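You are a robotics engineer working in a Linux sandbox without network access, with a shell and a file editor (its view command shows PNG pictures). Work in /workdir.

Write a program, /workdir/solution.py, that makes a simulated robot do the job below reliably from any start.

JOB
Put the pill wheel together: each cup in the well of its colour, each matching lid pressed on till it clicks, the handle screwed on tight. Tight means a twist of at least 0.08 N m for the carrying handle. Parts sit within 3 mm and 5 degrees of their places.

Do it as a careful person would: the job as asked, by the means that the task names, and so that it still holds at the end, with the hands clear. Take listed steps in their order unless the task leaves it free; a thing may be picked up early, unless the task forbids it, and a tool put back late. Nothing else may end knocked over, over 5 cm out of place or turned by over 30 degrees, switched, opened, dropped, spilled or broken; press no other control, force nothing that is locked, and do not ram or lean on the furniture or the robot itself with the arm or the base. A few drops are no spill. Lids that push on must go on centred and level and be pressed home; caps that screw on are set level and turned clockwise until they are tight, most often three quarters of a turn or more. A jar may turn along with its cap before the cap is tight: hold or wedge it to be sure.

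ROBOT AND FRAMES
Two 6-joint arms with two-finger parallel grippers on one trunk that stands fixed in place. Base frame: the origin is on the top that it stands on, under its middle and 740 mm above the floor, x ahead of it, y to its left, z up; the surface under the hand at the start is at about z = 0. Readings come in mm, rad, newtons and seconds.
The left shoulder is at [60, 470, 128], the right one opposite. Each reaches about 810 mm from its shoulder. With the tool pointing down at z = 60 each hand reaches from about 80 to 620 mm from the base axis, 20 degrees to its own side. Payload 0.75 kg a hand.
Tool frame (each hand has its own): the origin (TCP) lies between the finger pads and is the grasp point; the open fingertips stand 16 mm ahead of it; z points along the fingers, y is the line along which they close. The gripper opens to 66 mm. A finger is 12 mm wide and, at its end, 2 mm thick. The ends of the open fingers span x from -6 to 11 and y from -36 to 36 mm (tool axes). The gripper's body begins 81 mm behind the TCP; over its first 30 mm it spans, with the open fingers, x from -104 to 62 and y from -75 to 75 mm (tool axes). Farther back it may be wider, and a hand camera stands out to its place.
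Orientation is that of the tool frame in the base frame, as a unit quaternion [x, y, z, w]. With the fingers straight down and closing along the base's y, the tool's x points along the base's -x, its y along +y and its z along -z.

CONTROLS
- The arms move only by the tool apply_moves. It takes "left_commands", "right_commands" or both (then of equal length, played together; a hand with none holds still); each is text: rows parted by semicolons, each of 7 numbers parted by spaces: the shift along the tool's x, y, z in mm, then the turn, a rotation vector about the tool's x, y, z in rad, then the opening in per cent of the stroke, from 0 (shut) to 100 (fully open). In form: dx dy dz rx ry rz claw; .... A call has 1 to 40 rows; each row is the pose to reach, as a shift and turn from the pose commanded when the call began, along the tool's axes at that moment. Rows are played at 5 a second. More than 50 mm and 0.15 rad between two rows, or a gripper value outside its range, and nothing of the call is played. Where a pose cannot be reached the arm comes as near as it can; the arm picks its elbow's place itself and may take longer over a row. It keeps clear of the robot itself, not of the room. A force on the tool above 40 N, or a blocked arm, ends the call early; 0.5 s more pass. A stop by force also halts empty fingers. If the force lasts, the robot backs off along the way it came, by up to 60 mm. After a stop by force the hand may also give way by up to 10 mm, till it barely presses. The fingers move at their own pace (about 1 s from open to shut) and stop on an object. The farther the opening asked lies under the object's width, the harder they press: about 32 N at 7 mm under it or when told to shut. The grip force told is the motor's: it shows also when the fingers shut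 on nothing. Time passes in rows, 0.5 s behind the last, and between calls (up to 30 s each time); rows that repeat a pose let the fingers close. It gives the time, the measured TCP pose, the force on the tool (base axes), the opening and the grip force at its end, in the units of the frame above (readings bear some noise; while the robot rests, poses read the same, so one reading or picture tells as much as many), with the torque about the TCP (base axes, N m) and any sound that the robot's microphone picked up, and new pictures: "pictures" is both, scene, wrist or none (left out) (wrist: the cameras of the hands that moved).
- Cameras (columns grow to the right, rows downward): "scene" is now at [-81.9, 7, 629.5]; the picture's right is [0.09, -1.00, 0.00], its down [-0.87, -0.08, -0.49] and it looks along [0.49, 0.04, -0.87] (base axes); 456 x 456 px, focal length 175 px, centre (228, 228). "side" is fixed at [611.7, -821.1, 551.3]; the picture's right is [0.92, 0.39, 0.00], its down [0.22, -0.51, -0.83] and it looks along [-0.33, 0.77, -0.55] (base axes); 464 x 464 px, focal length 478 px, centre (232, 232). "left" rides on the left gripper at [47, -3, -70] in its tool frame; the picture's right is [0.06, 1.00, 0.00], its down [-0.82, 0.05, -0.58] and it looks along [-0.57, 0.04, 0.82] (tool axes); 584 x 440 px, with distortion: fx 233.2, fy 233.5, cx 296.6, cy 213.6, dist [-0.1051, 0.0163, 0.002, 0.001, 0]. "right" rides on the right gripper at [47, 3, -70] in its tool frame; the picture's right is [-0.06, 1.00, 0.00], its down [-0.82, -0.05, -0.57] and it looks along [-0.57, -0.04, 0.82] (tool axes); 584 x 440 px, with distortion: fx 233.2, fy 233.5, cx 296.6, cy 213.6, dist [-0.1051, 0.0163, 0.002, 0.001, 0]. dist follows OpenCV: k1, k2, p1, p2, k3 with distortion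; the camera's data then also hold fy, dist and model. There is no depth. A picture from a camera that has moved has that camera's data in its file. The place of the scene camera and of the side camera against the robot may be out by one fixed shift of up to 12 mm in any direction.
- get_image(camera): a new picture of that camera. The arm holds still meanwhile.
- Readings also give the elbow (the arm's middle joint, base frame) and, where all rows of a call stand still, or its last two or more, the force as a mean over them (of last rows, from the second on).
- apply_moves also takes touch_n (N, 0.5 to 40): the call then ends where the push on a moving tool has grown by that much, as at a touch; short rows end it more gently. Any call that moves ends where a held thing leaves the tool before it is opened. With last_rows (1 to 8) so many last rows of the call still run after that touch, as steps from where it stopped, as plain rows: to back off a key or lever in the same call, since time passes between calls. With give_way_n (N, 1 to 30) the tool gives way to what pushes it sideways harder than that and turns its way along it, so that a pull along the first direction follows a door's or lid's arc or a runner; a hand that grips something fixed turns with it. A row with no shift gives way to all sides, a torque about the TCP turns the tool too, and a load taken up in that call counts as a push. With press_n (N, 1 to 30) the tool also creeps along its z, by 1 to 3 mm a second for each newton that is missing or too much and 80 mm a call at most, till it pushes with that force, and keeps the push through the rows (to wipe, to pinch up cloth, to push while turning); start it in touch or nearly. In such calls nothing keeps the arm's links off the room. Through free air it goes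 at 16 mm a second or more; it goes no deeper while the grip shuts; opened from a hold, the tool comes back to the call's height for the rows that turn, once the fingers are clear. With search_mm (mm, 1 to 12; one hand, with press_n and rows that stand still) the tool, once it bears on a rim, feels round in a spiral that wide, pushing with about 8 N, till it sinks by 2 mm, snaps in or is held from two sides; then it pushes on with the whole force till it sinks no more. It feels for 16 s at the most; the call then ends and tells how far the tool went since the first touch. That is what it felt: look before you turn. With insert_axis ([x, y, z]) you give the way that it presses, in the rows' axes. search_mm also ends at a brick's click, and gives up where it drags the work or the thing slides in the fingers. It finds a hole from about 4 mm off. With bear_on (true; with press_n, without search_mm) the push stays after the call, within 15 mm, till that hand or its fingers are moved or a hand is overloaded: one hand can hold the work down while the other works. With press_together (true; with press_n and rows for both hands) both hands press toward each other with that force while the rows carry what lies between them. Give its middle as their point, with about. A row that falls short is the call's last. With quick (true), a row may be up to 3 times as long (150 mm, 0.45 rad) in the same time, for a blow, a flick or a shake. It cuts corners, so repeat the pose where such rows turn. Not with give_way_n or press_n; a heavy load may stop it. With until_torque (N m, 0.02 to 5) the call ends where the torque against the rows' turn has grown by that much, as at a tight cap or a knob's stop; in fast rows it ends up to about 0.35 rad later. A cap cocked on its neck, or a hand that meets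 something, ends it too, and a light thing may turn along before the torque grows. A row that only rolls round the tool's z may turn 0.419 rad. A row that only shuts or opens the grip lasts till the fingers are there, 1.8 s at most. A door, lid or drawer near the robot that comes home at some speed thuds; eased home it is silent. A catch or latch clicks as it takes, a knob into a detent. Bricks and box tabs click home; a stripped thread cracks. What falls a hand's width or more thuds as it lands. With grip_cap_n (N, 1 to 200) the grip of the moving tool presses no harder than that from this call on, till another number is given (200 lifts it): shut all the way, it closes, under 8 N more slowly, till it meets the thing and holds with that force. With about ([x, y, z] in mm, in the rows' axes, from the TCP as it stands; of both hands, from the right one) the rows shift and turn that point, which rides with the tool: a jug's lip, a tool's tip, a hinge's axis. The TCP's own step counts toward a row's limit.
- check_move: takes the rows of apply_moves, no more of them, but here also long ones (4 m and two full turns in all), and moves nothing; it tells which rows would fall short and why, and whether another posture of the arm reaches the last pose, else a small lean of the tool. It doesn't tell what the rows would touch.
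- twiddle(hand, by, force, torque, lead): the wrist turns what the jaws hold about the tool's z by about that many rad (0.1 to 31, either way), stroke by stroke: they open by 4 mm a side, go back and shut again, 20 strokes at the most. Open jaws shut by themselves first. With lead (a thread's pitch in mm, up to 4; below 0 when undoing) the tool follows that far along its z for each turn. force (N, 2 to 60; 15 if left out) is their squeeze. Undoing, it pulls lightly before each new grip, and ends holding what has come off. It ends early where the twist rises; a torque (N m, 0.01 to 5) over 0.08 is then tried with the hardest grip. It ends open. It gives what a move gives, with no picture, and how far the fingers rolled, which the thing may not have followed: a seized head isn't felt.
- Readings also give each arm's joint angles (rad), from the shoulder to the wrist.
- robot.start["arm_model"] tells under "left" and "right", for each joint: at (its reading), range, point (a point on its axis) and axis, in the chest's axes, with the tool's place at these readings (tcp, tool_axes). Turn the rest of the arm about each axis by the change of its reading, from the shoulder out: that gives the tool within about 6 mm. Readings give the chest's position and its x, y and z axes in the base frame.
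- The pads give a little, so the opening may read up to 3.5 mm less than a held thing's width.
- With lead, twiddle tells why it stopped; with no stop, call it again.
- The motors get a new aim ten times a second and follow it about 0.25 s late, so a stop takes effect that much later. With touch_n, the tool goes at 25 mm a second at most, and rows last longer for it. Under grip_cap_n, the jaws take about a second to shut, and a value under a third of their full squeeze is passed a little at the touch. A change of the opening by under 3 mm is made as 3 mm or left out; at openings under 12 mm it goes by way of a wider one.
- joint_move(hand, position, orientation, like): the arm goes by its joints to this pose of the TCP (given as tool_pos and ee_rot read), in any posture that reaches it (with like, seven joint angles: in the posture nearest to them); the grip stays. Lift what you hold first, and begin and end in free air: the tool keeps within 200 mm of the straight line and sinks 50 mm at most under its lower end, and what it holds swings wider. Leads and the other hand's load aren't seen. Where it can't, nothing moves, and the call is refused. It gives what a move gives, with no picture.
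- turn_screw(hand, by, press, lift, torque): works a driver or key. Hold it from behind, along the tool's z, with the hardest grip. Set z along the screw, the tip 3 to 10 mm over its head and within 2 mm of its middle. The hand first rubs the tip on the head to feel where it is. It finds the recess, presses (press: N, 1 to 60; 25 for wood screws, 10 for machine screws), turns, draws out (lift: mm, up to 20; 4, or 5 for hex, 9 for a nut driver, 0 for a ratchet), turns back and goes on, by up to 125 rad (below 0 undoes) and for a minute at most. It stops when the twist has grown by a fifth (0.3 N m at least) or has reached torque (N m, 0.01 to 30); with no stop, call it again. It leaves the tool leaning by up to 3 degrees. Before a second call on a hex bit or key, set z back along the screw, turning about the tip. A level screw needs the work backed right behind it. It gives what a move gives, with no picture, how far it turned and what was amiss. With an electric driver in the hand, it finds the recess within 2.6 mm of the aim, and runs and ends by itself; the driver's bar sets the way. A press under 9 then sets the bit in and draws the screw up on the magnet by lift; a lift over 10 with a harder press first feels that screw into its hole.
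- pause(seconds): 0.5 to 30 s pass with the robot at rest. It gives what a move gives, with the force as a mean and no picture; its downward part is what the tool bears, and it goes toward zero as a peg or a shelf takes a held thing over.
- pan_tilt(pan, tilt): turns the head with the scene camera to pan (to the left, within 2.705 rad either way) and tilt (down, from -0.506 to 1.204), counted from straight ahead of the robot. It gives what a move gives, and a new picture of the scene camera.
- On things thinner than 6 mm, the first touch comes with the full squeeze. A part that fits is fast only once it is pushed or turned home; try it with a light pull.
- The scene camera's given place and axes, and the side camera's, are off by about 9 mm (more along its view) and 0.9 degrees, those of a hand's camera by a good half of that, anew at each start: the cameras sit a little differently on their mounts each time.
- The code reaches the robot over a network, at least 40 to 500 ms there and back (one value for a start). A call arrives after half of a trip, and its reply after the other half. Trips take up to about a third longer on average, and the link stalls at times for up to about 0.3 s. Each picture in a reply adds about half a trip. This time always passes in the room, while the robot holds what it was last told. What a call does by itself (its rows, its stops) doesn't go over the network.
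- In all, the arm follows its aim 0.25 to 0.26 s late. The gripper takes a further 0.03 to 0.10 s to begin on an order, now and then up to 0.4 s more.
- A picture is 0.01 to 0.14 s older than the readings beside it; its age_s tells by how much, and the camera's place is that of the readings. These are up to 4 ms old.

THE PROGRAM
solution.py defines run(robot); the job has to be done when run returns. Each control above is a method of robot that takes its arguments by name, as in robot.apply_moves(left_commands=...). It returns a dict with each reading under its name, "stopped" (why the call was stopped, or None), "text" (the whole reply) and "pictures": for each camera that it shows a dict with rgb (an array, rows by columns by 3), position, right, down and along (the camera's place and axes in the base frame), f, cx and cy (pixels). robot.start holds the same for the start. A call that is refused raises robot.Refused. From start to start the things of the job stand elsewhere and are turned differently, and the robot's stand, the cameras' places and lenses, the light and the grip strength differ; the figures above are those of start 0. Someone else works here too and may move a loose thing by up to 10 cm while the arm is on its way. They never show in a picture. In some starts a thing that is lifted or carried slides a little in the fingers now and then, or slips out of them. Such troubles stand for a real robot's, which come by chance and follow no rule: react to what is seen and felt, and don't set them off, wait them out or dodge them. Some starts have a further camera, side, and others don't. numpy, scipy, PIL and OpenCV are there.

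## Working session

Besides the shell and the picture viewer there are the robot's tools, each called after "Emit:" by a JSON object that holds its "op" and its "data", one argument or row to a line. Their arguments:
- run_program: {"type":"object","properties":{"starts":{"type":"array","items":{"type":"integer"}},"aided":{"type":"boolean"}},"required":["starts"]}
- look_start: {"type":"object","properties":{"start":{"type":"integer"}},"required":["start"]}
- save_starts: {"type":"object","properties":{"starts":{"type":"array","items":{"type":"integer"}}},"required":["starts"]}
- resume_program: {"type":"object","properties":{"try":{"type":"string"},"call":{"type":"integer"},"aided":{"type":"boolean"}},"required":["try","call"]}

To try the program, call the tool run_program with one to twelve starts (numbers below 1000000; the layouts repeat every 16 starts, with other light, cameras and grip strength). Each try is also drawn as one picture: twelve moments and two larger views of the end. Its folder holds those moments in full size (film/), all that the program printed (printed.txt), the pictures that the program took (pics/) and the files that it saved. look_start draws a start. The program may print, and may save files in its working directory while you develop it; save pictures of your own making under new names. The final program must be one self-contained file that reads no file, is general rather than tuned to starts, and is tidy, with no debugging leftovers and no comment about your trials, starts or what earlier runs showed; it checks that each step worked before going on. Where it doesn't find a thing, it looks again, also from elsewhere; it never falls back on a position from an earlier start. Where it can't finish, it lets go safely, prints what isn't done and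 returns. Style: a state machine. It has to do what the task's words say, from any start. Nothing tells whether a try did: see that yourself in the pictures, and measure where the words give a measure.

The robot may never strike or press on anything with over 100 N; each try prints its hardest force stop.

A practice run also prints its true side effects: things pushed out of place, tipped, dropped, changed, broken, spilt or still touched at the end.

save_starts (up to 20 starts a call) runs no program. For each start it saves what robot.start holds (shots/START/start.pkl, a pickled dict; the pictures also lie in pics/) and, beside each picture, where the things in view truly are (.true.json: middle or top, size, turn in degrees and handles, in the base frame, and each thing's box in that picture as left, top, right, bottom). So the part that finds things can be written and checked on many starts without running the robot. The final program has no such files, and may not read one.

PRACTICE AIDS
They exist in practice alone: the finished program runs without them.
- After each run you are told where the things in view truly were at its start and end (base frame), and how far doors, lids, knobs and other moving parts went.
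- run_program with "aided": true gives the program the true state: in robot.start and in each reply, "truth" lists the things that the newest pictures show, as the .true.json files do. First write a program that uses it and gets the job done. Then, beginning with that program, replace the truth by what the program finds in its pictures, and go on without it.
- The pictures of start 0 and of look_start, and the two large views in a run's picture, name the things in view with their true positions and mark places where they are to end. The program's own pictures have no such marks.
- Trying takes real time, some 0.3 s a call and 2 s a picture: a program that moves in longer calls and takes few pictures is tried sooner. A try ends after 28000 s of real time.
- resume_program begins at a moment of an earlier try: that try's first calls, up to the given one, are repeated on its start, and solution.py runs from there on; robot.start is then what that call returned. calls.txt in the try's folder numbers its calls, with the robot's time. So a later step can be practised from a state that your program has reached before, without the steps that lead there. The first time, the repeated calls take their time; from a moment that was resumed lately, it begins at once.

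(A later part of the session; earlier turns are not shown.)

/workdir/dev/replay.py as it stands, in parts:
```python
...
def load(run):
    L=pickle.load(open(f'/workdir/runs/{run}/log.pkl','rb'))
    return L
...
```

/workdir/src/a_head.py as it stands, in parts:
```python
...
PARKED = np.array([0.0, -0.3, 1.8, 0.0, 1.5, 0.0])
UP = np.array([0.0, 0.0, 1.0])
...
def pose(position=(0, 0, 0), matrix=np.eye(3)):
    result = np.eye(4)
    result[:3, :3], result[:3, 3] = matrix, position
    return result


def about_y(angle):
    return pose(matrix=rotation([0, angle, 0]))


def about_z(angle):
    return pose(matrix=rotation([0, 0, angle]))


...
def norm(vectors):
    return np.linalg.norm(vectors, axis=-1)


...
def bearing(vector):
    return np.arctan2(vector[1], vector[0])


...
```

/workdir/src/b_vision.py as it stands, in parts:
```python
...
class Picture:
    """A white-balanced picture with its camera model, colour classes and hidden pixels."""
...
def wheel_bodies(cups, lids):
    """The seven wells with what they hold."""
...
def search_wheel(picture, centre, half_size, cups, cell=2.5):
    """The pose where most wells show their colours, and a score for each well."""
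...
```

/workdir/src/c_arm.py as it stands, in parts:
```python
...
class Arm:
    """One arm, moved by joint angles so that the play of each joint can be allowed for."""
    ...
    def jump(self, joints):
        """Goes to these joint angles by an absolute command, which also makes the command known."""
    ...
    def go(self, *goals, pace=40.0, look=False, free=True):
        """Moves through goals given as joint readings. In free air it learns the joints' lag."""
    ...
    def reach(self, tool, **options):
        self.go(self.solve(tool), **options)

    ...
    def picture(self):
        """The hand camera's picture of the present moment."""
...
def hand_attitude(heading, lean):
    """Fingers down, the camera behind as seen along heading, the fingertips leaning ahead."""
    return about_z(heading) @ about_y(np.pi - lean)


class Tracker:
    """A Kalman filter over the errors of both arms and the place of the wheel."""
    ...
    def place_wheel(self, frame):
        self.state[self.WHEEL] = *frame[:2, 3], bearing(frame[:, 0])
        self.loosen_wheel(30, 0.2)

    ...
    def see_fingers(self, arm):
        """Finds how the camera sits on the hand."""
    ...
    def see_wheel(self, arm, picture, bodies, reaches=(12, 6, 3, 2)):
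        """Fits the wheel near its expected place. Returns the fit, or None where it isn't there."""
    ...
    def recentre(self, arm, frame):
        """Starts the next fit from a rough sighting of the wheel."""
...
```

```bash
cd /workdir && cat dev/e1.py dev/e3.py dev/logger.py dev/replay.py dev/build.sh dev/r1.py
```

```text
np.set_printoptions(precision=1,suppress=True,linewidth=200)
U=np.array([1,1,1,1e3,1e3,1e3])
def extra(r): return [l for l in r['text'].split('\n') if not l.startswith(('left_','right_','chest','head','t:','left joints','right joints'))]
def run(robot):
    truth={}
    for k,t in enumerate(robot.start['truth']): truth.setdefault(t['name'],[]).append(t)
    A={n:Arm(robot,n) for n in ('left','right')}; T=Tracker(list(A.values()))
    for a in A.values(): T.see_fingers(a); a.jump(PARKED)
    r=robot.pan_tilt(pan=0,tilt=1.05)
    W,sc=search_wheel(Picture(r['pictures']['scene']),(290,0),260,set()); T.place_wheel(W)
    cups,lids=set(),set()
    def out(a,p): return bearing(p-a.shoulder[:3,3])
    def wheel(a,p=None):
        p=p or a.picture(); B=wheel_bodies(cups,lids)
        f=T.see_wheel(a,p,B)
        if f is None:
            W,sc=search_wheel(p,T.wheel()[:2,3],110,cups); T.recentre(a,W); f=T.see_wheel(a,p,B,(20,12,6,3,2))
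        print('  wheel %.2f %d'%(f.support,f.count),step_of(inverse(T.wheel())@f.frame)*U)
        return f
    def err(a,goal,tag): print('  ',tag,(a.tool()-goal)[:3,3],(a.joints-a.solve(goal))*1e3,'F',a.force,'w',a.opening,a.grip,extra(a.reply))
    for a in A.values():
        for roll,z in ((0,130),(1.6,90),(-1.2,100)):
            c=T.wheel()[:3,3]; h=out(a,c)
            a.reach(pose(c+UP*z)@about_z(h)@about_y(-0.25)@about_z(roll)@hand_attitude(0,0)@pose([-25,0,0]),look=True); wheel(a)
        a.go(PARKED)
    for kind,name,colour,lean,depth,squeeze in (('cup','left',0,.4,17,15),('cup','left',1,0.55,17,200),('cup','left',5,0,20,8),('cup','left',4,0,17,20),('lid','right',0,0.45,9,200),('lid','right',1,0.15,10,200),('lid','right',5,0.4,9,200)):
        a=A[name]; print(kind,colour)
        for o in A.values():
            if o is not a and norm(o.joints-PARKED)>0.2: o.go(PARKED)
        c=np.r_[truth['pill cup' if kind=='cup' else 'pill cup lid'][colour]['centre'][:2],0]
        att=hand_attitude(out(a,c),lean); H=HEIGHT[kind]
        def hand(base,att): return base@pose(UP*(H-depth))@att@pose(-FINGERTIP)
        a.wanted_opening=58
        a.reach(raised(hand(pose(c),att),90))
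        a.reach(raised(hand(pose(c),att),50)@pose([-15,0,0]),look=True); p=a.picture()
        S=[s for s,b in sight_parts(p,colour) if s.kind==kind]; s=max(S,key=lambda s:s.score)
        f=fit_outline(p,s.frame,spread(5,2.5,0.008,1e-4),[part_body(kind,colour)],(8,4,2,2))
        print('  blob %.2f'%s.score,s.frame[:3,3]-c,'fit %.2f %d'%(f.support,f.count),f.frame[:3,3]-c)
        base=pose(f.frame[:3,3]); g=hand(base,att)
        a.reach(raised(g,depth+10),pace=15,look=True); err(a,raised(g,depth+10),'above')
        f=fit_outline(a.picture(),base,spread(3,1.5,0.008,1e-4),[part_body(kind,colour)],(8,4,2,2)); print('  refit %.2f %d'%(f.support,f.count),(f.frame-base)[:3,3])
        base=pose(f.frame[:3,3]); g=hand(base,att)
        a.reach(g,pace=8,look=True); err(a,g,'grasp')
        f=fit_outline(a.picture(),base,spread(3,1.5,0.008,1e-4),[part_body(kind,colour)],(8,4,2,2)); print('  refit %.2f %d'%(f.support,f.count),(f.frame-base)[:3,3])
        a.set_fingers(0,squeeze,look=True); err(a,g,'shut')
        f=fit_outline(a.picture(),base,spread(3,1.5,0.05,1e-4),[part_body(kind,colour)],(8,4,2,2)); print('  held %.2f %d'%(f.support,f.count),step_of(inverse(base)@f.frame)*U)
        grip0=inverse(a.tool())@f.frame
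        a.reach(raised(g,85),pace=25,look=True); err(a,raised(g,85),'lift')
        f=fit_outline(a.picture(),a.tool()@grip0,spread(3,3,0.1,1e-4),[part_body(kind,colour)],(8,4,2,2)); print('  held %.2f %d'%(f.support,f.count),step_of(inverse(a.tool()@grip0)@f.frame)*U)
        grip=inverse(a.tool())@f.frame
        seat=WELLS[colour]+UP*(LID_SEAT if kind=='lid' else 0)
        def goal(W):
            w=carry(W,seat); h=out(a,w)
            part=pose(w,W[:3,:3]); part=part@about_z(wrap(h-bearing(-(part@inverse(grip))[:3,0])))
            return part@inverse(grip)
        g=goal(T.wheel()); back=-g[:3,0]*[1,1,0]; back=pose(back/norm(back)*28)
        a.reach(raised(back@g,70)); a.reach(raised(back@g,48 if kind=='cup' else 30),pace=12,look=True)
        p=a.picture()
        f=fit_outline(p,a.tool()@grip,spread(3,3,0.1,1e-4),[part_body(kind,colour)],(8,4,2,2)); print('  held %.2f %d'%(f.support,f.count),step_of(inverse(a.tool()@grip)@f.frame)*U)
        grip=inverse(a.tool())@f.frame
        p.cover(carry(f.frame,lathe(PROFILES[kind])))
        g=goal(wheel(a,p).frame)
        a.reach(raised(g,30 if kind=='cup' else 24),pace=12); 
        try:
            for z in (19,15,8,3,0,-3):
                a.reach(raised(g,z),pace=4,look=z in(15,0),free=z>=15); err(a,raised(g,z),'z%d'%z)
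                if (a.tool()-g)[2,3]-z>2.5 and z<15: break
            if kind=='lid':
                aim=a.aim; z0=a.tool()[2,3]
                for F in (3,6,9,12,15,18,21):
                    st=a.play([aim+a.push(F)]*2,look=F==21); print('   F',F,'dz %.1f'%((a.tool()-g)[2,3]),a.force,a.opening,extra(a.reply))
                    if st: break
                a.play(a.rows(a.aim,aim,30))
        except Interrupted as e: print(e)
        a.set_fingers(2*RADIUS[kind]+10,look=True); print('  open',a.opening,extra(a.reply))
        (cups if kind=='cup' else lids).add(colour)
        a.reach(raised(g,45),pace=20); a.reach(raised(back@g,70),look=True); wheel(a)
        print('  truth',[(t['centre'],t['tilt'],t['foot_top_z']) for t in a.reply['truth'] if norm(np.array(t['centre'][:2])-g[:2,3])<30])
        if not a.aim_known: a.jump(a.joints)
    for a in A.values(): a.go(PARKED)

np.set_printoptions(precision=1,suppress=True,linewidth=200)
U=np.array([1,1,1,1e3,1e3,1e3])
def extra(r): return [l for l in r['text'].split('\n') if not l.startswith(('left_','right_','chest','head','t:','left joints','right joints'))]
def run(robot):
    A={n:Arm(robot,n) for n in ('left','right')}; T=Tracker(list(A.values()))
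    for a in A.values(): T.see_fingers(a); a.jump(PARKED)
    r=robot.pan_tilt(pan=0,tilt=1.05)
    W,sc=search_wheel(Picture(r['pictures']['scene']),(290,0),260,set()); T.place_wheel(W)
    cups,lids=set(),set()
    def out(a,p): return bearing(p-a.shoulder[:3,3])
    def wheel(a,p=None):
        p=p or a.picture(); B=wheel_bodies(cups,lids)
        f=T.see_wheel(a,p,B)
        if f is None:
            W,sc=search_wheel(p,T.wheel()[:2,3],110,cups); T.recentre(a,W); f=T.see_wheel(a,p,B,(20,12,6,3,2))
        return f
    def tr(a,name='carrying handle'): 
        return [t for t in a.reply['truth'] if t['name']==name]
    def show(a,tag): print(tag,[(t['centre'],t['yaw'],t['tilt'],t['foot_top_z']) for t in tr(a)+tr(a,'pill wheel')],a.opening,extra(a.reply))
    for a in A.values():
        for roll,z in ((0,130),(1.6,90),(-1.2,100)):
            c=T.wheel()[:3,3]; h=out(a,c)
            a.reach(pose(c+UP*z)@about_z(h)@about_y(-0.25)@about_z(roll)@hand_attitude(0,0)@pose([-25,0,0]),look=True); wheel(a)
        if a.name=='left': a.go(PARKED)
    t=[t for t in robot.start['truth'] if t['name']=='carrying handle'][0]
    off=T.wheel()[:3,3]-[326,-21,0]; print('offset',off)
    c=np.array(t['centre'])+off; yaw=np.radians(t['yaw']); ax=-np.array([np.cos(yaw),np.sin(yaw),0])
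    for hd,z in ((out(a,c),110),):
        a.reach(pose(c+UP*z)@hand_attitude(hd,0)@pose([-15,0,0]),look=True)
    knob=c+ax*28.5
    g=pose(knob)@hand_attitude(bearing(ax),-0.7)@pose([0,0,3]-FINGERTIP)
    a.wanted_opening=56
    a.reach(raised(g,50),look=True); a.reach(raised(g,22),pace=10,look=True); a.reach(g,pace=6,look=True)
    a.set_fingers(0,20,look=True); show(a,'shut')
    a.reach(raised(g,90),pace=20,look=True); show(a,'lift')
    spot=np.array([500.,-60,68.5]); spot=np.array([470.,-255,68.5])
    g=pose(spot)@hand_attitude(out(a,spot)+1.3,-0.7+np.pi/2)@pose([0,0,3]-FINGERTIP)
    a.reach(raised(g,50),look=True); show(a,'turned')
    for z in (15,5,1,-1): a.reach(raised(g,z),pace=5,look=z==-1,free=z>1); print(z,(a.tool()-g)[:3,3],a.force)
    show(a,'down'); a.set_fingers(56,look=True); show(a,'open')
    a.reach(raised(g@pose([0,0,-25]),25),pace=15,look=True); show(a,'away')
    c=np.r_[tr(a)[0]['centre'][:2],0]+off
    g=pose(c+UP*65)@hand_attitude(out(a,c),0)@pose(-FINGERTIP)
    a.reach(raised(g,70)); a.reach(raised(g,50)@pose([-15,0,0]),look=True); a.reach(raised(g,25),pace=10,look=True); a.reach(g,pace=6,look=True)
    a.set_fingers(0,20,look=True); show(a,'shut')
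    grip=inverse(g)@pose(c)
    a.reach(raised(g,70),pace=20,look=True)
    def goal(W,roll):
        p=pose(carry(W,UP*9),W[:3,:3]); p=p@about_z(wrap(out(a,p[:3,3])+roll-bearing(-(p@inverse(grip))[:3,0])))
        return p@inverse(grip)
    g=goal(T.wheel(),2.6)
    a.reach(raised(g,70)); a.reach(raised(g,35)@pose([-25,0,0]),look=True); g=goal(wheel(a).frame,2.6)
    for z in (25,18,14,10,6,2,-1):
        a.reach(raised(g,z),pace=4,look=True,free=z>=14); print(z,(a.tool()-g)[:3,3],a.force); show(a,'')
        if (a.tool()-g)[2,3]-z>2.5 and z<14: break
    base=a.aim.copy(); a.play([base+a.push(3)]*2,look=True); show(a,'push'); base=a.aim.copy()
    for k in range(1,40):
        cmd=[base+[0,0,0,0,0,0.14*(k-1)+0.14*s] for s in (0.33,0.67,1,1)]
        st=a.play(cmd,look=k%4==0)
        print(k,'lag %.1f'%((a.joints-a.aim)[5]*1e3),'z %.1f'%(a.tool()-g)[2,3],a.force,a.reply['right_torque'][2],end=' '); show(a,'') if k%4==0 else print(extra(a.reply))
        if st or (a.joints-a.aim)[5]<-0.04 or a.aim[5]>2.85: break
    a.set_fingers(50,look=True); show(a,'open')
    a.reach(raised(a.tool(),50),look=True); show(a,'end')


# ---- development only
import pickle as _pickle, traceback as _traceback
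class _Logged:
    def __init__(self, robot):
        self._robot, self.start, self.Refused, self.log = robot, robot.start, robot.Refused, []
        self.log.append(("start", {}, robot.start))
    def __getattr__(self, name):
        method = getattr(self._robot, name)
        def call(**kw):
            try:
                reply = method(**kw)
            except self._robot.Refused as e:
                self.log.append((name, kw, {"refused": str(e)})); raise
            slim = dict(reply)
            if reply.get("pictures"):
                slim["pictures"] = {k: {**v, "rgb": cv2.imencode(".png", v["rgb"])[1]} for k, v in reply["pictures"].items()}
            self.log.append((name, kw, slim))
            return reply
        return call
_run = run
def run(robot):
    logged = _Logged(robot)
    try:
        _run(logged)
    except Exception:
        print(_traceback.format_exc())
    finally:
        _pickle.dump(logged.log, open("log.pkl", "wb"))
import pickle, cv2, numpy as np
class End(BaseException): pass
class Refused(Exception): pass
def load(run):
    L=pickle.load(open(f'/workdir/runs/{run}/log.pkl','rb'))
    return L
def full(r):
    r=dict(r)
    if r.get('pictures'):
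        r['pictures']={k:({**v,'rgb':cv2.imdecode(v['rgb'],1)} if v['rgb'].ndim<3 else v) for k,v in r['pictures'].items()}
    return r
class Replay:
    Refused=Refused
    def __init__(s,run,stop=None):
        s.L=load(run); s.start=s.L[0][2]; s.i=0; s.stop=stop
    def __getattr__(s,name):
        def call(**kw):
            s.i+=1
            if s.i>=len(s.L) or (s.stop and s.i>s.stop): raise End('end')
            n,k,r=s.L[s.i]
            if n!=name: raise End(f'diverged at {s.i}: {name} vs {n}')
            if 'refused' in r: raise Refused(r['refused'])
            return full(r)
        return call
#!/bin/bash
# usage: build.sh driver...   (dev build with logger)
cd /workdir; cat src/a_head.py src/b_vision.py src/c_arm.py "$@" dev/logger.py > solution.py; python3 -m py_compile solution.py && wc -l solution.py
import sys; sys.path.insert(0,'dev')
from replay import *
run_=sys.argv[1]
src=open(f'runs/{run_}/solution.py').read().split('# ---- development only')[0]
exec(src)
_p=Arm.play
def play(self,commands,*a,**k):
    j0=self.joints.copy(); r=_p(self,commands,*a,**k)
    W=forward(self.aim); w=W[:3,3]-HAND*W[:3,2]
    sys.stderr.write('%3d %s n%2d q %s moved %s lag %s wrist %.0f %s\n'%(self.robot.i,self.name[0],len(commands),np.round(self.joints*100).astype(int),np.round((self.joints-j0)*1e3).astype(int),np.round((self.joints-self.aim)*1e3).astype(int),norm(w),r or ''))
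    return r
Arm.play=play
import io,contextlib
try:
    with contextlib.redirect_stdout(io.StringIO()): run(Replay(run_))
except BaseException as e: print(repr(e))
```

```bash
cd /workdir && ls shots shots/0 shots/0/pics && cat shots/0/pics/*scene.true.json | head -c 3000; cat runs/012_start0/printed.txt | head -80; cat solution.py
```

```text
shots:
0
1
10
11
12
13
14
15
2
3
4
5
6
7
8
9

shots/0:
pics
start.pkl

shots/0/pics:
000_left.json
000_left.png
000_left.true.json
000_right.json
000_right.png
000_right.true.json
000_scene.json
000_scene.png
000_scene.true.json
000_side.json
000_side.png
000_side.true.json
{"time_s": 0.0, "things": [{"name": "pill wheel", "centre": [326.0, -21.0, 11.0], "size": [210.0, 210.0, 21.0], "yaw": 100.0, "tilt": 0, "foot_top_z": [0.0, 21.0], "box": [222, 194, 273, 238]}, {"name": "pill cup", "centre": [188.0, 183.0, 20.0], "size": [36.0, 36.0, 40.0], "yaw": -118.0, "tilt": 0, "foot_top_z": [0.0, 40.0], "box": [185, 232, 197, 245]}, {"name": "pill cup", "centre": [310.0, 187.0, 20.0], "size": [36.0, 36.0, 40.0], "yaw": -37.0, "tilt": 0, "foot_top_z": [0.0, 40.0], "box": [191, 205, 202, 218]}, {"name": "pill cup", "centre": [361.0, 253.0, 20.0], "size": [36.0, 36.0, 40.0], "yaw": 29.0, "tilt": 0, "foot_top_z": [0.0, 40.0], "box": [178, 194, 189, 206]}, {"name": "pill cup", "centre": [239.0, 414.0, 20.0], "size": [36.0, 36.0, 40.0], "yaw": 25.0, "tilt": 0, "foot_top_z": [0.0, 40.0], "box": [129, 215, 143, 228]}, {"name": "pill cup", "centre": [303.0, 379.0, 20.0], "size": [36.0, 36.0, 40.0], "yaw": 116.0, "tilt": 0, "foot_top_z": [0.0, 40.0], "box": [144, 203, 156, 215]}, {"name": "pill cup", "centre": [188.0, 265.0, 20.0], "size": [36.0, 36.0, 40.0], "yaw": -61.0, "tilt": 0, "foot_top_z": [0.0, 40.0], "box": [164, 230, 176, 243]}, {"name":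 "pill cup", "centre": [516.0, 275.0, 20.0], "size": [36.0, 36.0, 40.0], "yaw": -74.0, "tilt": 0, "foot_top_z": [0.0, 40.0], "box": [181, 167, 191, 179]}, {"name": "pill cup lid", "centre": [579.0, -352.0, 7.0], "size": [42.0, 42.0, 13.0], "yaw": 150.0, "tilt": 0, "foot_top_z": [0.0, 13.0], "box": [315, 171, 326, 179]}, {"name": "pill cup lid", "centre": [144.0, -125.0, 7.0], "size": [42.0, 42.0, 13.0], "yaw": -174.0, "tilt": 0, "foot_top_z": [0.0, 13.0], "box": [268, 252, 281, 265]}, {"name": "pill cup lid", "centre": [127.0, -333.0, 7.0], "size": [42.0, 42.0, 13.0], "yaw": -3.0, "tilt": 0, "foot_top_z": [0.0, 13.0], "box": [328, 263, 342, 275]}, {"name": "pill cup lid", "centre": [187.0, -256.0, 7.0], "size": [42.0, 42.0, 13.0], "yaw": -150.0, "tilt": 0, "foot_top_z": [0.0, 13.0], "box": [304, 245, 317, 257]}, {"name": "pill cup lid", "centre": [555.0, -250.0, 7.0], "size": [42.0, 42.0, 13.0], "yaw": 178.0, "tilt": 0, "foot_top_z": [0.0, 13.0], "box": [294, 173, 303, 181]}, {"name": "pill cup lid", "centre": [487.0, -164.0, 7.0], "size": [42.0, 42.0, 13.0], "yaw": -168.0, "tilt": 0, "foot_top_z": [0.0, 13.0], "box": [276, 182, 286, 191]}, {"name": "pill cup lid", "centre": [118.0, -194.0, 7.0], "size": [42.0, 42.0, 13.0], "yaw": -10.0, "tilt": 0, "foot_top_z": [0.0, 13.0], "box": [288, 261, 301, 274]}, {"name": "carrying handle", "centre": [366.0, -295.0, 16.0], "size": [32.0, 32.0, 80.0], "yaw": -96.0, "tilt": 89, "foot_top_z": [-1.0, 32.0], "box": [304, 205, 327, 215]}]}['stopped', 'text', 't', 'left_tool_pos', 'left_ee_rot', 'left_contact_force', 'left_torque', 'left_gripper_width', 'left_gripper_force', 'left_joint angles', 'left_elbow', 'right_tool_pos', 'right_ee_rot', 'right_contact_force', 'right_torque', 'right_gripper_width', 'right_gripper_force', 'right_joint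 angles', 'right_elbow', "right joints allow a turn about the tool's z of", 'chest position', 'chest axes', 'head pan, tilt', 'truth', 'pictures', 'arm_model']
grip 30.4 31.9 [(11.0, 101.0), (52.0, 150.0)]
0.50 lag -4 0.0 81.4 1.0 [(11.0, 101.0), (52.0, 122.0)] None []
1.00 lag -5 0.07 81.3 0.3 [(11.0, 100.0), (52.0, 93.0)] None []
1.50 lag -8 0.06 81.2 0.3 [(11.0, 100.0), (52.0, 64.0)] None []
2.00 lag -9 0.02 81.0 0.2 [(11.0, 99.0), (51.0, 36.0)] None []
2.50 lag -11 0.05 81.2 4.0 [(11.0, 99.0), (51.0, 7.0)] None []
3.00 lag -9 0.08 81.0 6.9 [(11.0, 100.0), (51.0, -22.0)] None []
3.50 lag -11 0.06 81.0 4.0 [(11.0, 97.0), (51.0, -50.0)] None []
4.00 lag -12 0.02 81.0 2.5 [(11.0, 95.0), (51.0, -79.0)] None []
4.50 lag -9 0.05 80.4 2.4 [(11.0, 95.0), (51.0, -108.0)] None []
5.00 lag -12 0.05 80.4 -0.1 [(11.0, 95.0), (51.0, -136.0)] None []
grip 29.7 31.8 [(11.0, 95.0), (51.0, -133.0)]
0.50 lag -9 0.06 80.6 -0.7 [(11.0, 95.0), (51.0, -161.0)] None []
1.00 lag -8 0.01 80.5 2.2 [(11.0, 96.0), (51.0, 170.0)] None []
1.50 lag -9 0.03 80.1 0.4 [(11.0, 96.0), (51.0, 142.0)] None []
2.00 lag -13 0.02 80.1 0.8 [(11.0, 96.0), (50.0, 113.0)] None []
2.50 lag -11 0.02 80.0 3.5 [(11.0, 96.0), (50.0, 84.0)] None []
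3.00 lag -12 -0.01 79.9 0.4 [(11.0, 96.0), (50.0, 56.0)] None []
3.50 lag -11 0.02 79.7 3.0 [(11.0, 96.0), (50.0, 27.0)] None []
4.00 lag -11 0.04 79.8 -0.5 [(11.0, 96.0), (50.0, -2.0)] None []
4.50 lag -14 0.05 79.9 0.1 [(11.0, 96.0), (50.0, -30.0)] None []
5.00 lag -11 0.06 79.5 -0.2 [(11.0, 96.0), (50.0, -59.0)] None []
grip 30.4 32.0 [(11.0, 96.0), (50.0, -59.0)]
0.50 lag -12 0.05 79.4 3.0 [(11.0, 96.0), (50.0, -87.0)] None []
1.00 lag -11 0.05 79.4 0.8 [(11.0, 96.0), (50.0, -116.0)] None []
1.50 lag -10 0.02 79.3 0.7 [(11.0, 96.0), (50.0, -144.0)] None []
2.00 lag -11 0.05 79.0 0.2 [(11.0, 96.0), (49.0, -173.0)] None []
2.50 lag -11 0.03 79.1 3.0 [(11.0, 96.0), (50.0, 158.0)] None []
3.00 lag -12 0.03 79.2 1.7 [(11.0, 96.0), (50.0, 130.0)] None []
3.50 lag -174 -0.08 79.2 -1.1 [(11.0, 96.0), (50.0, 110.0)] stopped in row 6 (right hand): the torque grew by the amount asked; the commanded pose is now the measured one ['stopped in row 6 (right hand): the torque grew by the amount asked; the commanded pose is now the measured one']
0.01 got 0 lag -10 -0.04 -1.4 30.4  None []
0.02 got 6 lag -14 -0.05 -2.1 30.4 [(11.0, 95.0), (50.0, 110.0)] None []
0.03 got 9 lag -21 0.06 -0.6 30.4  None []
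0.04 got 14 lag -26 0.13 6.0 30.4 [(11.0, 95.0), (49.0, 110.0)] None []
0.05 got 30 lag -20 0.14 3.8 30.4  None []
0.06 got 35 lag -25 0.1 1.7 30.4 [(11.0, 95.0), (49.0, 108.0)] None []
0.07 got 49 lag -21 0.17 1.2 30.4  None []
0.08 got 54 lag -26 0.15 0.1 30.4 [(11.0, 95.0), (49.0, 107.0)] None []
0.11 got 89 lag -21 0.15 -2.1 30.4  None []
0.14 got 112 lag -28 0.17 -2.0 30.4 [(11.0, 92.0), (49.0, 104.0)] None []
0.17 got 145 lag -25 0.15 -2.0 30.4  None []
0.20 got 177 lag -23 0.17 -1.6 30.4 [(11.0, 92.0), (49.0, 101.0)] None []
0.23 got 203 lag -27 0.15 -1.6 30.4  None []
0.26 got 243 lag -17 0.04 -2.9 30.4 [(11.0, 90.0), (50.0, 97.0)] None []
0.29 got 266 lag -24 0.1 1.5 30.4  None []
0.32 got 294 lag -26 0.18 -0.2 30.4 [(11.0, 88.0), (49.0, 94.0)] None []
0.35 got 323 lag -27 0.12 -2.4 30.4  None []
0.38 got 353 lag -27 0.09 -1.5 30.4 [(11.0, 86.0), (50.0, 90.0)] None []
0.41 got 388 lag -22 0.11 -3.3 30.4  None []
0.44 got 416 lag -24 0.17 -0.5 30.4 [(11.0, 83.0), (50.0, 87.0)] None []
0.47 got 444 lag -26 0.13 -3.5 30.4  None []
0.50 got 479 lag -21 0.04 -1.8 30.4 [(11.0, 80.0), (50.0, 83.0)] None []
import numpy as np
def extra(r): return [l for l in r['text'].split('\n') if not l.startswith(('left_','right_','chest','head','t:','left joints','right joints'))]
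def run(robot):
    print(list(robot.start.keys()))
    def rows(angles,claw,dz=0,**k): return robot.apply_moves(right_commands=';'.join('0 0 %f 0 0 %f %f'%(dz,a,claw) for a in angles),**k)
    def tr(r): return [(t['centre'][2],t['yaw']) for t in r.get('truth',[]) if t['name'] in('carrying handle','pill wheel')]
    for stroke in range(3):
        rows([0,0,0],75)
        r=rows(np.linspace(-0.35,-5.0,14),75); r=rows([0,0,0],0,grip_cap_n=200,pictures='wrist'); print('grip',r['right_gripper_width'],r['right_gripper_force'],tr(r))
        q0=r['right_joint angles'][6]; c=0
        step=0.5
        while c<4.9:
            r=rows(list(np.linspace(0,step,9)[1:]),0,until_torque=0.06,pictures='wrist'); c+=step
            print('%.2f lag %.0f'%(c,(r['right_joint angles'][6]-q0-c)*1e3),r['right_torque'][2],r['right_tool_pos'][2],r['right_contact_force'][2],tr(r),r['stopped'],extra(r))
            if r['stopped']: break
        if r['stopped']: break
    q0=r['right_joint angles'][6]; c=0
    for k in range(22):
        d=0.01 if k<8 else 0.03
        r=rows([d,d],0,pictures='wrist' if k%2 else 'none'); c+=d
        print('%.2f got %.0f lag %.0f'%(c,(r['right_joint angles'][6]-q0)*1e3,(r['right_joint angles'][6]-q0-c)*1e3),r['right_torque'][2],r['right_contact_force'][2],r['right_gripper_width'],tr(r) if k%2 else '',r['stopped'],extra(r))
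```

View /workdir/dev/m_scene_0.png

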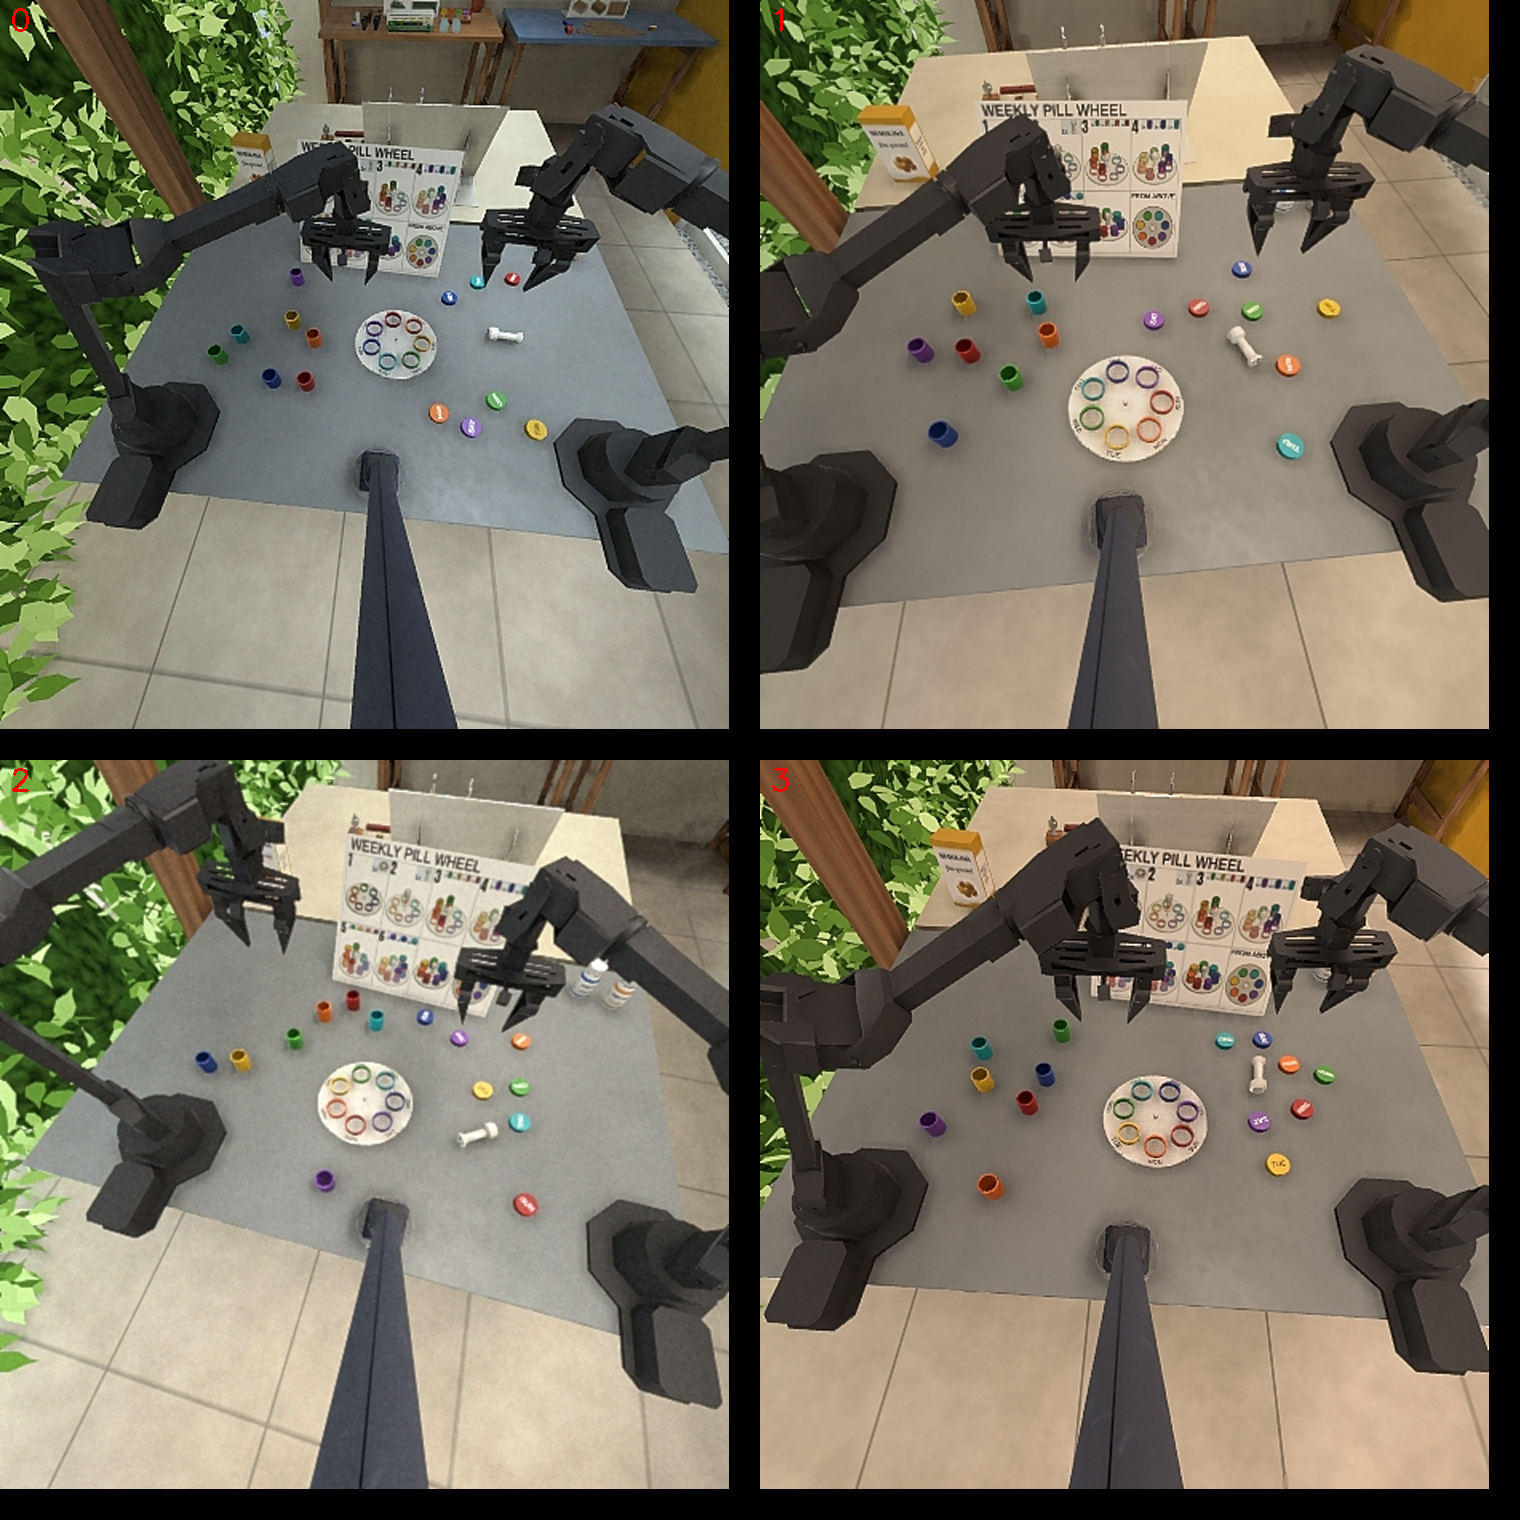

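```bash
cd /workdir && ls runs/012_start0 runs/011_start0 && cat runs/012_start0/calls.txt | cut -c1-110 | sed -n '60,130p'; python3 - <<'E'
import json,numpy as np
for s in range(16):
    T=json.load(open(f'shots/{s}/pics/000_scene.true.json'))['things']
    w=[t for t in T if t['name']=='pill wheel'][0]['centre']
    h=[t for t in T if t['name']=='carrying handle']
    print(s,w,len(T),[round(float(np.hypot(w[0]-60,w[1]-y))) for y in (470,-470)],h and (h[0]['centre'],h[0]['yaw']),set(t['name'] for t in T)-{'pill wheel','pill cup','pill cup lid','carrying handle'})
E
```

```text
runs/011_start0:
calls.txt
film
film.png
log.pkl
pics
printed.txt
solution.py

runs/012_start0:
calls.txt
film
film.png
pics
printed.txt
solution.py
60 145.4 s apply_moves
61 146.8 s apply_moves
62 148.2 s apply_moves
63 149.7 s apply_moves
64 151.2 s apply_moves
65 152.6 s apply_moves
66 154.0 s apply_moves
67 155.4 s apply_moves
68 157.0 s apply_moves
69 158.4 s apply_moves
70 159.8 s apply_moves
71 161.3 s apply_moves
72 162.8 s apply_moves
73 164.2 s apply_moves
74 165.6 s apply_moves
75 167.0 s apply_moves
76 168.4 s apply_moves
77 169.9 s apply_moves
78 171.3 s apply_moves
79 172.7 s apply_moves
80 176.1 s apply_moves
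81 177.7 s apply_moves
82 180.8 s apply_moves
83 183.2 s apply_moves
84 185.4 s apply_moves
85 187.8 s apply_moves
86 190.0 s apply_moves
87 192.3 s apply_moves
88 194.6 s apply_moves
89 196.8 s apply_moves
90 199.1 s apply_moves
91 201.4 s apply_moves
92 203.0 s apply_moves
93 206.4 s apply_moves
94 208.0 s apply_moves
95 210.7 s apply_moves
96 213.1 s apply_moves
97 215.3 s apply_moves
98 217.6 s apply_moves
99 219.8 s apply_moves
100 222.1 s apply_moves
101 224.5 s apply_moves
102 226.9 s apply_moves
103 229.1 s apply_moves
104 231.4 s apply_moves
105 232.8 s apply_moves
106 236.3 s apply_moves
107 237.9 s apply_moves
108 240.1 s apply_moves
109 242.4 s apply_moves
110 244.7 s apply_moves
111 246.9 s apply_moves
112 249.2 s apply_moves
113 251.4 s apply_moves
114 254.0 s apply_moves
115 255.0 s apply_moves
116 256.0 s apply_moves
117 257.1 s apply_moves
118 258.1 s apply_moves
119 259.2 s apply_moves
120 260.2 s apply_moves
121 261.2 s apply_moves
122 262.2 s apply_moves
123 263.3 s apply_moves
124 264.3 s apply_moves
125 265.5 s apply_moves
126 266.6 s apply_moves
127 267.6 s apply_moves
128 268.6 s apply_moves
129 269.7 s apply_moves
130 270.7 s apply_moves
0 [326.0, -21.0, 11.0] 16 [558, 522] ([366.0, -295.0, 16.0], -96.0) set()
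1 [205.0, -24.0, 11.0] 16 [515, 469] ([303.0, -266.0, 16.0], -160.0) set()
2 [249.0, 101.0, 11.0] 16 [415, 601] ([226.0, -147.0, 16.0], 123.0) set()
3 [265.0, -43.0, 11.0] 16 [552, 474] ([379.0, -260.0, 16.0], -7.0) set()
4 [257.0, -35.0, 11.0] 16 [542, 478] ([430.0, -239.0, 16.0], 165.0) set()
5 [254.0, 91.0, 11.0] 16 [426, 594] ([68.0, -234.0, 16.0], -66.0) set()
6 [266.0, 94.0, 11.0] 16 [429, 600] ([456.0, -173.0, 16.0], 94.0) set()
7 [238.0, 64.0, 11.0] 16 [443, 563] ([487.0, -247.0, 16.0], -131.0) set()
8 [410.0, 39.0, 11.0] 16 [555, 618] ([82.0, -109.0, 16.0], 131.0) set()
9 [262.0, -33.0, 11.0] 16 [542, 481] ([227.0, -222.0, 16.0], -176.0) set()
10 [249.0, -30.0, 11.0] 16 [535, 479] ([365.0, -291.0, 16.0], -128.0) set()
11 [228.0, -22.0, 11.0] 16 [520, 478] ([446.0, -106.0, 16.0], -27.0) set()
12 [310.0, 7.0, 11.0] 16 [526, 539] ([353.0, -176.0, 16.0], 114.0) set()
13 [289.0, -109.0, 11.0] 16 [623, 428] ([473.0, -132.0, 16.0], 118.0) set()
14 [320.0, 0.0, 11.0] 16 [537, 537] ([403.0, -207.0, 16.0], -151.0) set()
15 [270.0, 0.0, 11.0] 16 [515, 515] ([213.0, -440.0, 16.0], 29.0) set()
```

```bash
cd /workdir && cat > solution.py <<'E'
import numpy as np
def extra(r): return [l for l in r['text'].split('\n') if not l.startswith(('left_','right_','chest','head','t:','left joints','right joints'))]
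def run(robot):
    def rows(angles,claw,dz=0,**k): return robot.apply_moves(right_commands=';'.join('0 0 %f 0 0 %f %f'%(dz,a,claw) for a in angles),**k)
    def tr(r): return [(t['centre'],t['yaw']) for t in r.get('truth',[]) if t['name'] in('carrying handle','pill wheel')]
    r=robot.start; print(r['stopped'],r['right_joint angles'],r['right_tool_pos'])
    r=rows([0]*10,0,press_n=10,bear_on=True,pictures='wrist'); print(r['right_joint angles'],r['right_tool_pos'],r['right_contact_force'],r['right_torque'],tr(r),extra(r))
    q0=r['right_joint angles'][6]; c=0
    for k in range(26):
        d=0.03
        r=rows([d,d,d],0,pictures='wrist' if k%2 else 'none'); c+=d
        print('%.2f got %.0f lag %.0f'%(c,(r['right_joint angles'][6]-q0)*1e3,(r['right_joint angles'][6]-q0-c)*1e3),r['right_torque'][2],r['right_contact_force'][2],r['right_gripper_width'],tr(r) if k%2 else '',extra(r))
E
```

```text
(no output)
```

Emit:
{"op": "resume_program", "data": {
  "try": "runs/012_start0",
  "call": 113,
  "aided": true
}}

```text
start 0: the program ran to its end; ended at 287 s after 27 calls; force stops 0; side effects: wheel handle is still touched; picture: runs/013_start0/film.png
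truly, at the start (base frame, mm): pill wheel middle [326.0, -21.0, 11.0], turned 100.0 degrees; pill cup middle [188.0, 183.0, 20.0], turned -118.0 degrees; pill cup middle [310.0, 187.0, 20.0], turned -37.0 degrees; pill cup middle [361.0, 253.0, 20.0], turned 29.0 degrees; pill cup middle [239.0, 414.0, 20.0], turned 25.0 degrees; pill cup middle [303.0, 379.0, 20.0], turned 116.0 degrees; pill cup middle [188.0, 265.0, 20.0], turned -61.0 degrees; pill cup middle [516.0, 275.0, 20.0], turned -74.0 degrees; pill cup lid middle [579.0, -352.0, 7.0], turned 150.0 degrees; pill cup lid middle [144.0, -125.0, 7.0], turned -174.0 degrees; pill cup lid middle [127.0, -333.0, 7.0], turned -3.0 degrees; pill cup lid middle [187.0, -256.0, 7.0], turned -150.0 degrees; pill cup lid middle [555.0, -250.0, 7.0], turned 178.0 degrees; pill cup lid middle [487.0, -164.0, 7.0], turned -168.0 degrees; pill cup lid middle [118.0, -194.0, 7.0], turned -10.0 degrees; carrying handle middle [366.0, -295.0, 16.0], turned -96.0 degrees
truly, at the end (base frame, mm): pill wheel middle [318.0, -21.0, 11.0], turned 92.0 degrees; pill cup middle [188.0, 183.0, 20.0], turned -118.0 degrees; pill cup middle [310.0, 187.0, 20.0], turned -37.0 degrees; pill cup middle [361.0, 253.0, 20.0], turned 29.0 degrees; pill cup middle [239.0, 414.0, 20.0], turned 25.0 degrees; pill cup middle [303.0, 379.0, 20.0], turned 116.0 degrees; pill cup middle [188.0, 265.0, 20.0], turned -61.0 degrees; pill cup middle [516.0, 275.0, 20.0], turned -74.0 degrees; pill cup lid middle [579.0, -352.0, 7.0], turned 150.0 degrees; pill cup lid middle [144.0, -125.0, 7.0], turned -174.0 degrees; pill cup lid middle [127.0, -333.0, 7.0], turned -3.0 degrees; pill cup lid middle [187.0, -256.0, 7.0], turned -150.0 degrees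; pill cup lid middle [555.0, -250.0, 7.0], turned 178.0 degrees; pill cup lid middle [487.0, -164.0, 7.0], turned -168.0 degrees; pill cup lid middle [118.0, -194.0, 7.0], turned -10.0 degrees; carrying handle middle [318.0, -21.0, 49.0], turned 95.0 degrees
None [1.059, 0.649, 0.0, 1.098, -0.051, 1.431, 0.852] [321.3, -23.9, 79.3]
[1.059, 0.642, 0.0, 1.11, -0.054, 1.41, 0.86] [323.1, -23.2, 78.7] [-2.8, -3.2, 7.0] [0.05, -0.09, 0.03] [([319.0, -22.0, 11.0], 97.0), ([320.0, -22.0, 49.0], 129.0)] []
0.03 got 27 lag -3 0.08 6.3 30.4  []
0.06 got 51 lag -9 0.04 5.5 30.4 [([319.0, -22.0, 11.0], 97.0), ([320.0, -22.0, 49.0], 126.0)] []
0.09 got 81 lag -9 0.07 4.5 30.4  []
0.12 got 119 lag -1 0.05 8.3 30.4 [([319.0, -22.0, 11.0], 97.0), ([320.0, -22.0, 49.0], 122.0)] []
0.15 got 142 lag -8 0.08 5.5 30.4  []
0.18 got 173 lag -7 0.08 6.0 30.4 [([319.0, -22.0, 11.0], 97.0), ([320.0, -22.0, 49.0], 119.0)] []
0.21 got 203 lag -7 0.09 7.3 30.4  []
0.24 got 231 lag -9 0.07 7.3 30.4 [([319.0, -22.0, 11.0], 97.0), ([320.0, -22.0, 49.0], 116.0)] []
0.27 got 255 lag -15 0.13 6.4 30.4  []
0.30 got 294 lag -6 0.1 10.9 30.4 [([320.0, -22.0, 11.0], 97.0), ([320.0, -22.0, 49.0], 112.0)] []
0.33 got 318 lag -12 0.14 9.3 30.4  []
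0.36 got 351 lag -9 0.09 7.7 30.4 [([320.0, -22.0, 11.0], 97.0), ([320.0, -22.0, 49.0], 109.0)] []
0.39 got 381 lag -9 0.15 8.0 30.4  []
0.42 got 411 lag -9 0.15 12.5 30.4 [([320.0, -22.0, 11.0], 97.0), ([320.0, -22.0, 49.0], 106.0)] []
0.45 got 433 lag -17 0.16 8.2 30.4  []
0.48 got 463 lag -17 0.15 11.4 30.4 [([320.0, -22.0, 11.0], 97.0), ([320.0, -22.0, 49.0], 103.0)] []
0.51 got 496 lag -14 0.17 10.5 30.4  []
0.54 got 515 lag -25 0.32 10.5 30.4 [([320.0, -22.0, 11.0], 97.0), ([320.0, -22.0, 49.0], 100.0)] []
0.57 got 522 lag -48 0.68 5.9 30.4  []
0.60 got 555 lag -45 0.54 3.1 30.4 [([319.0, -22.0, 11.0], 95.0), ([319.0, -22.0, 49.0], 98.0)] []
0.63 got 585 lag -45 0.67 10.0 30.4  []
0.66 got 617 lag -43 0.62 5.5 30.4 [([319.0, -22.0, 11.0], 94.0), ([319.0, -22.0, 49.0], 97.0)] []
0.69 got 651 lag -39 0.62 7.6 30.4  []
0.72 got 674 lag -46 0.59 4.7 30.4 [([319.0, -21.0, 11.0], 93.0), ([319.0, -21.0, 49.0], 96.0)] []
0.75 got 714 lag -36 0.55 8.6 30.4  []
0.78 got 739 lag -41 0.58 5.9 30.1 [([318.0, -21.0, 11.0], 92.0), ([318.0, -21.0, 49.0], 95.0)] []
```

```bash
cd /workdir && cat > dev/e4.py <<'E'

np.set_printoptions(precision=1,suppress=True,linewidth=200)
def run(robot):
    A={n:Arm(robot,n) for n in ('left','right')}; T=Tracker(list(A.values()))
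    for a in A.values(): T.see_fingers(a); a.jump(PARKED)
    r=robot.pan_tilt(pan=0,tilt=1.05)
    W,sc=search_wheel(Picture(r['pictures']['scene']),(290,0),260,set()); T.place_wheel(W)
    cups,lids=set(),set(); S=[]
    def out(a,p): return bearing(p-a.shoulder[:3,3])
    def wheel(a,p=None):
        p=p or a.picture(); B=wheel_bodies(cups,lids)
        f=T.see_wheel(a,p,B)
        if f is None:
            W,sc=search_wheel(p,T.wheel()[:2,3],110,cups); T.recentre(a,W); f=T.see_wheel(a,p,B,(20,12,6,3,2))
        S.append(round(float(f.support),2) if f else None)
        return f
    for a in A.values():
        for roll,z in ((0,130),(1.6,90),(-1.2,100)):
            c=T.wheel()[:3,3]; h=out(a,c); far=norm((c-a.shoulder[:3,3])[:2])
            c=c-max(0,far-560)*np.array([np.cos(h),np.sin(h),0])
            a.reach(pose(c+UP*z)@about_z(h)@about_y(-0.25)@about_z(roll)@hand_attitude(0,0)@pose([-25,0,0]),look=True); wheel(a)
        if a.name=='left': a.go(PARKED)
    t=[t for t in r['truth'] if t['name']=='carrying handle'][0]; w=[t for t in r['truth'] if t['name']=='pill wheel'][0]
    print(S,T.wheel()[:2,3]-w['centre'][:2])
    c=np.array(t['centre'])
    a.reach(pose(c+UP*140)@hand_attitude(out(a,c),0.1)@pose([25,0,0]),look=True)
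    a.reach(pose(c+UP*80)@hand_attitude(out(a,c),0.1)@pose([-15,0,0]),look=True)
    a.reach(pose(c+UP*55)@hand_attitude(out(a,c)+1,0.1)@pose([-15,0,0]),look=True)
    a.reach(pose(c+UP*140)@hand_attitude(out(a,c),0.1)@pose([25,0,0]))
E
dev/build.sh dev/e4.py
```

```text
784 solution.py
```

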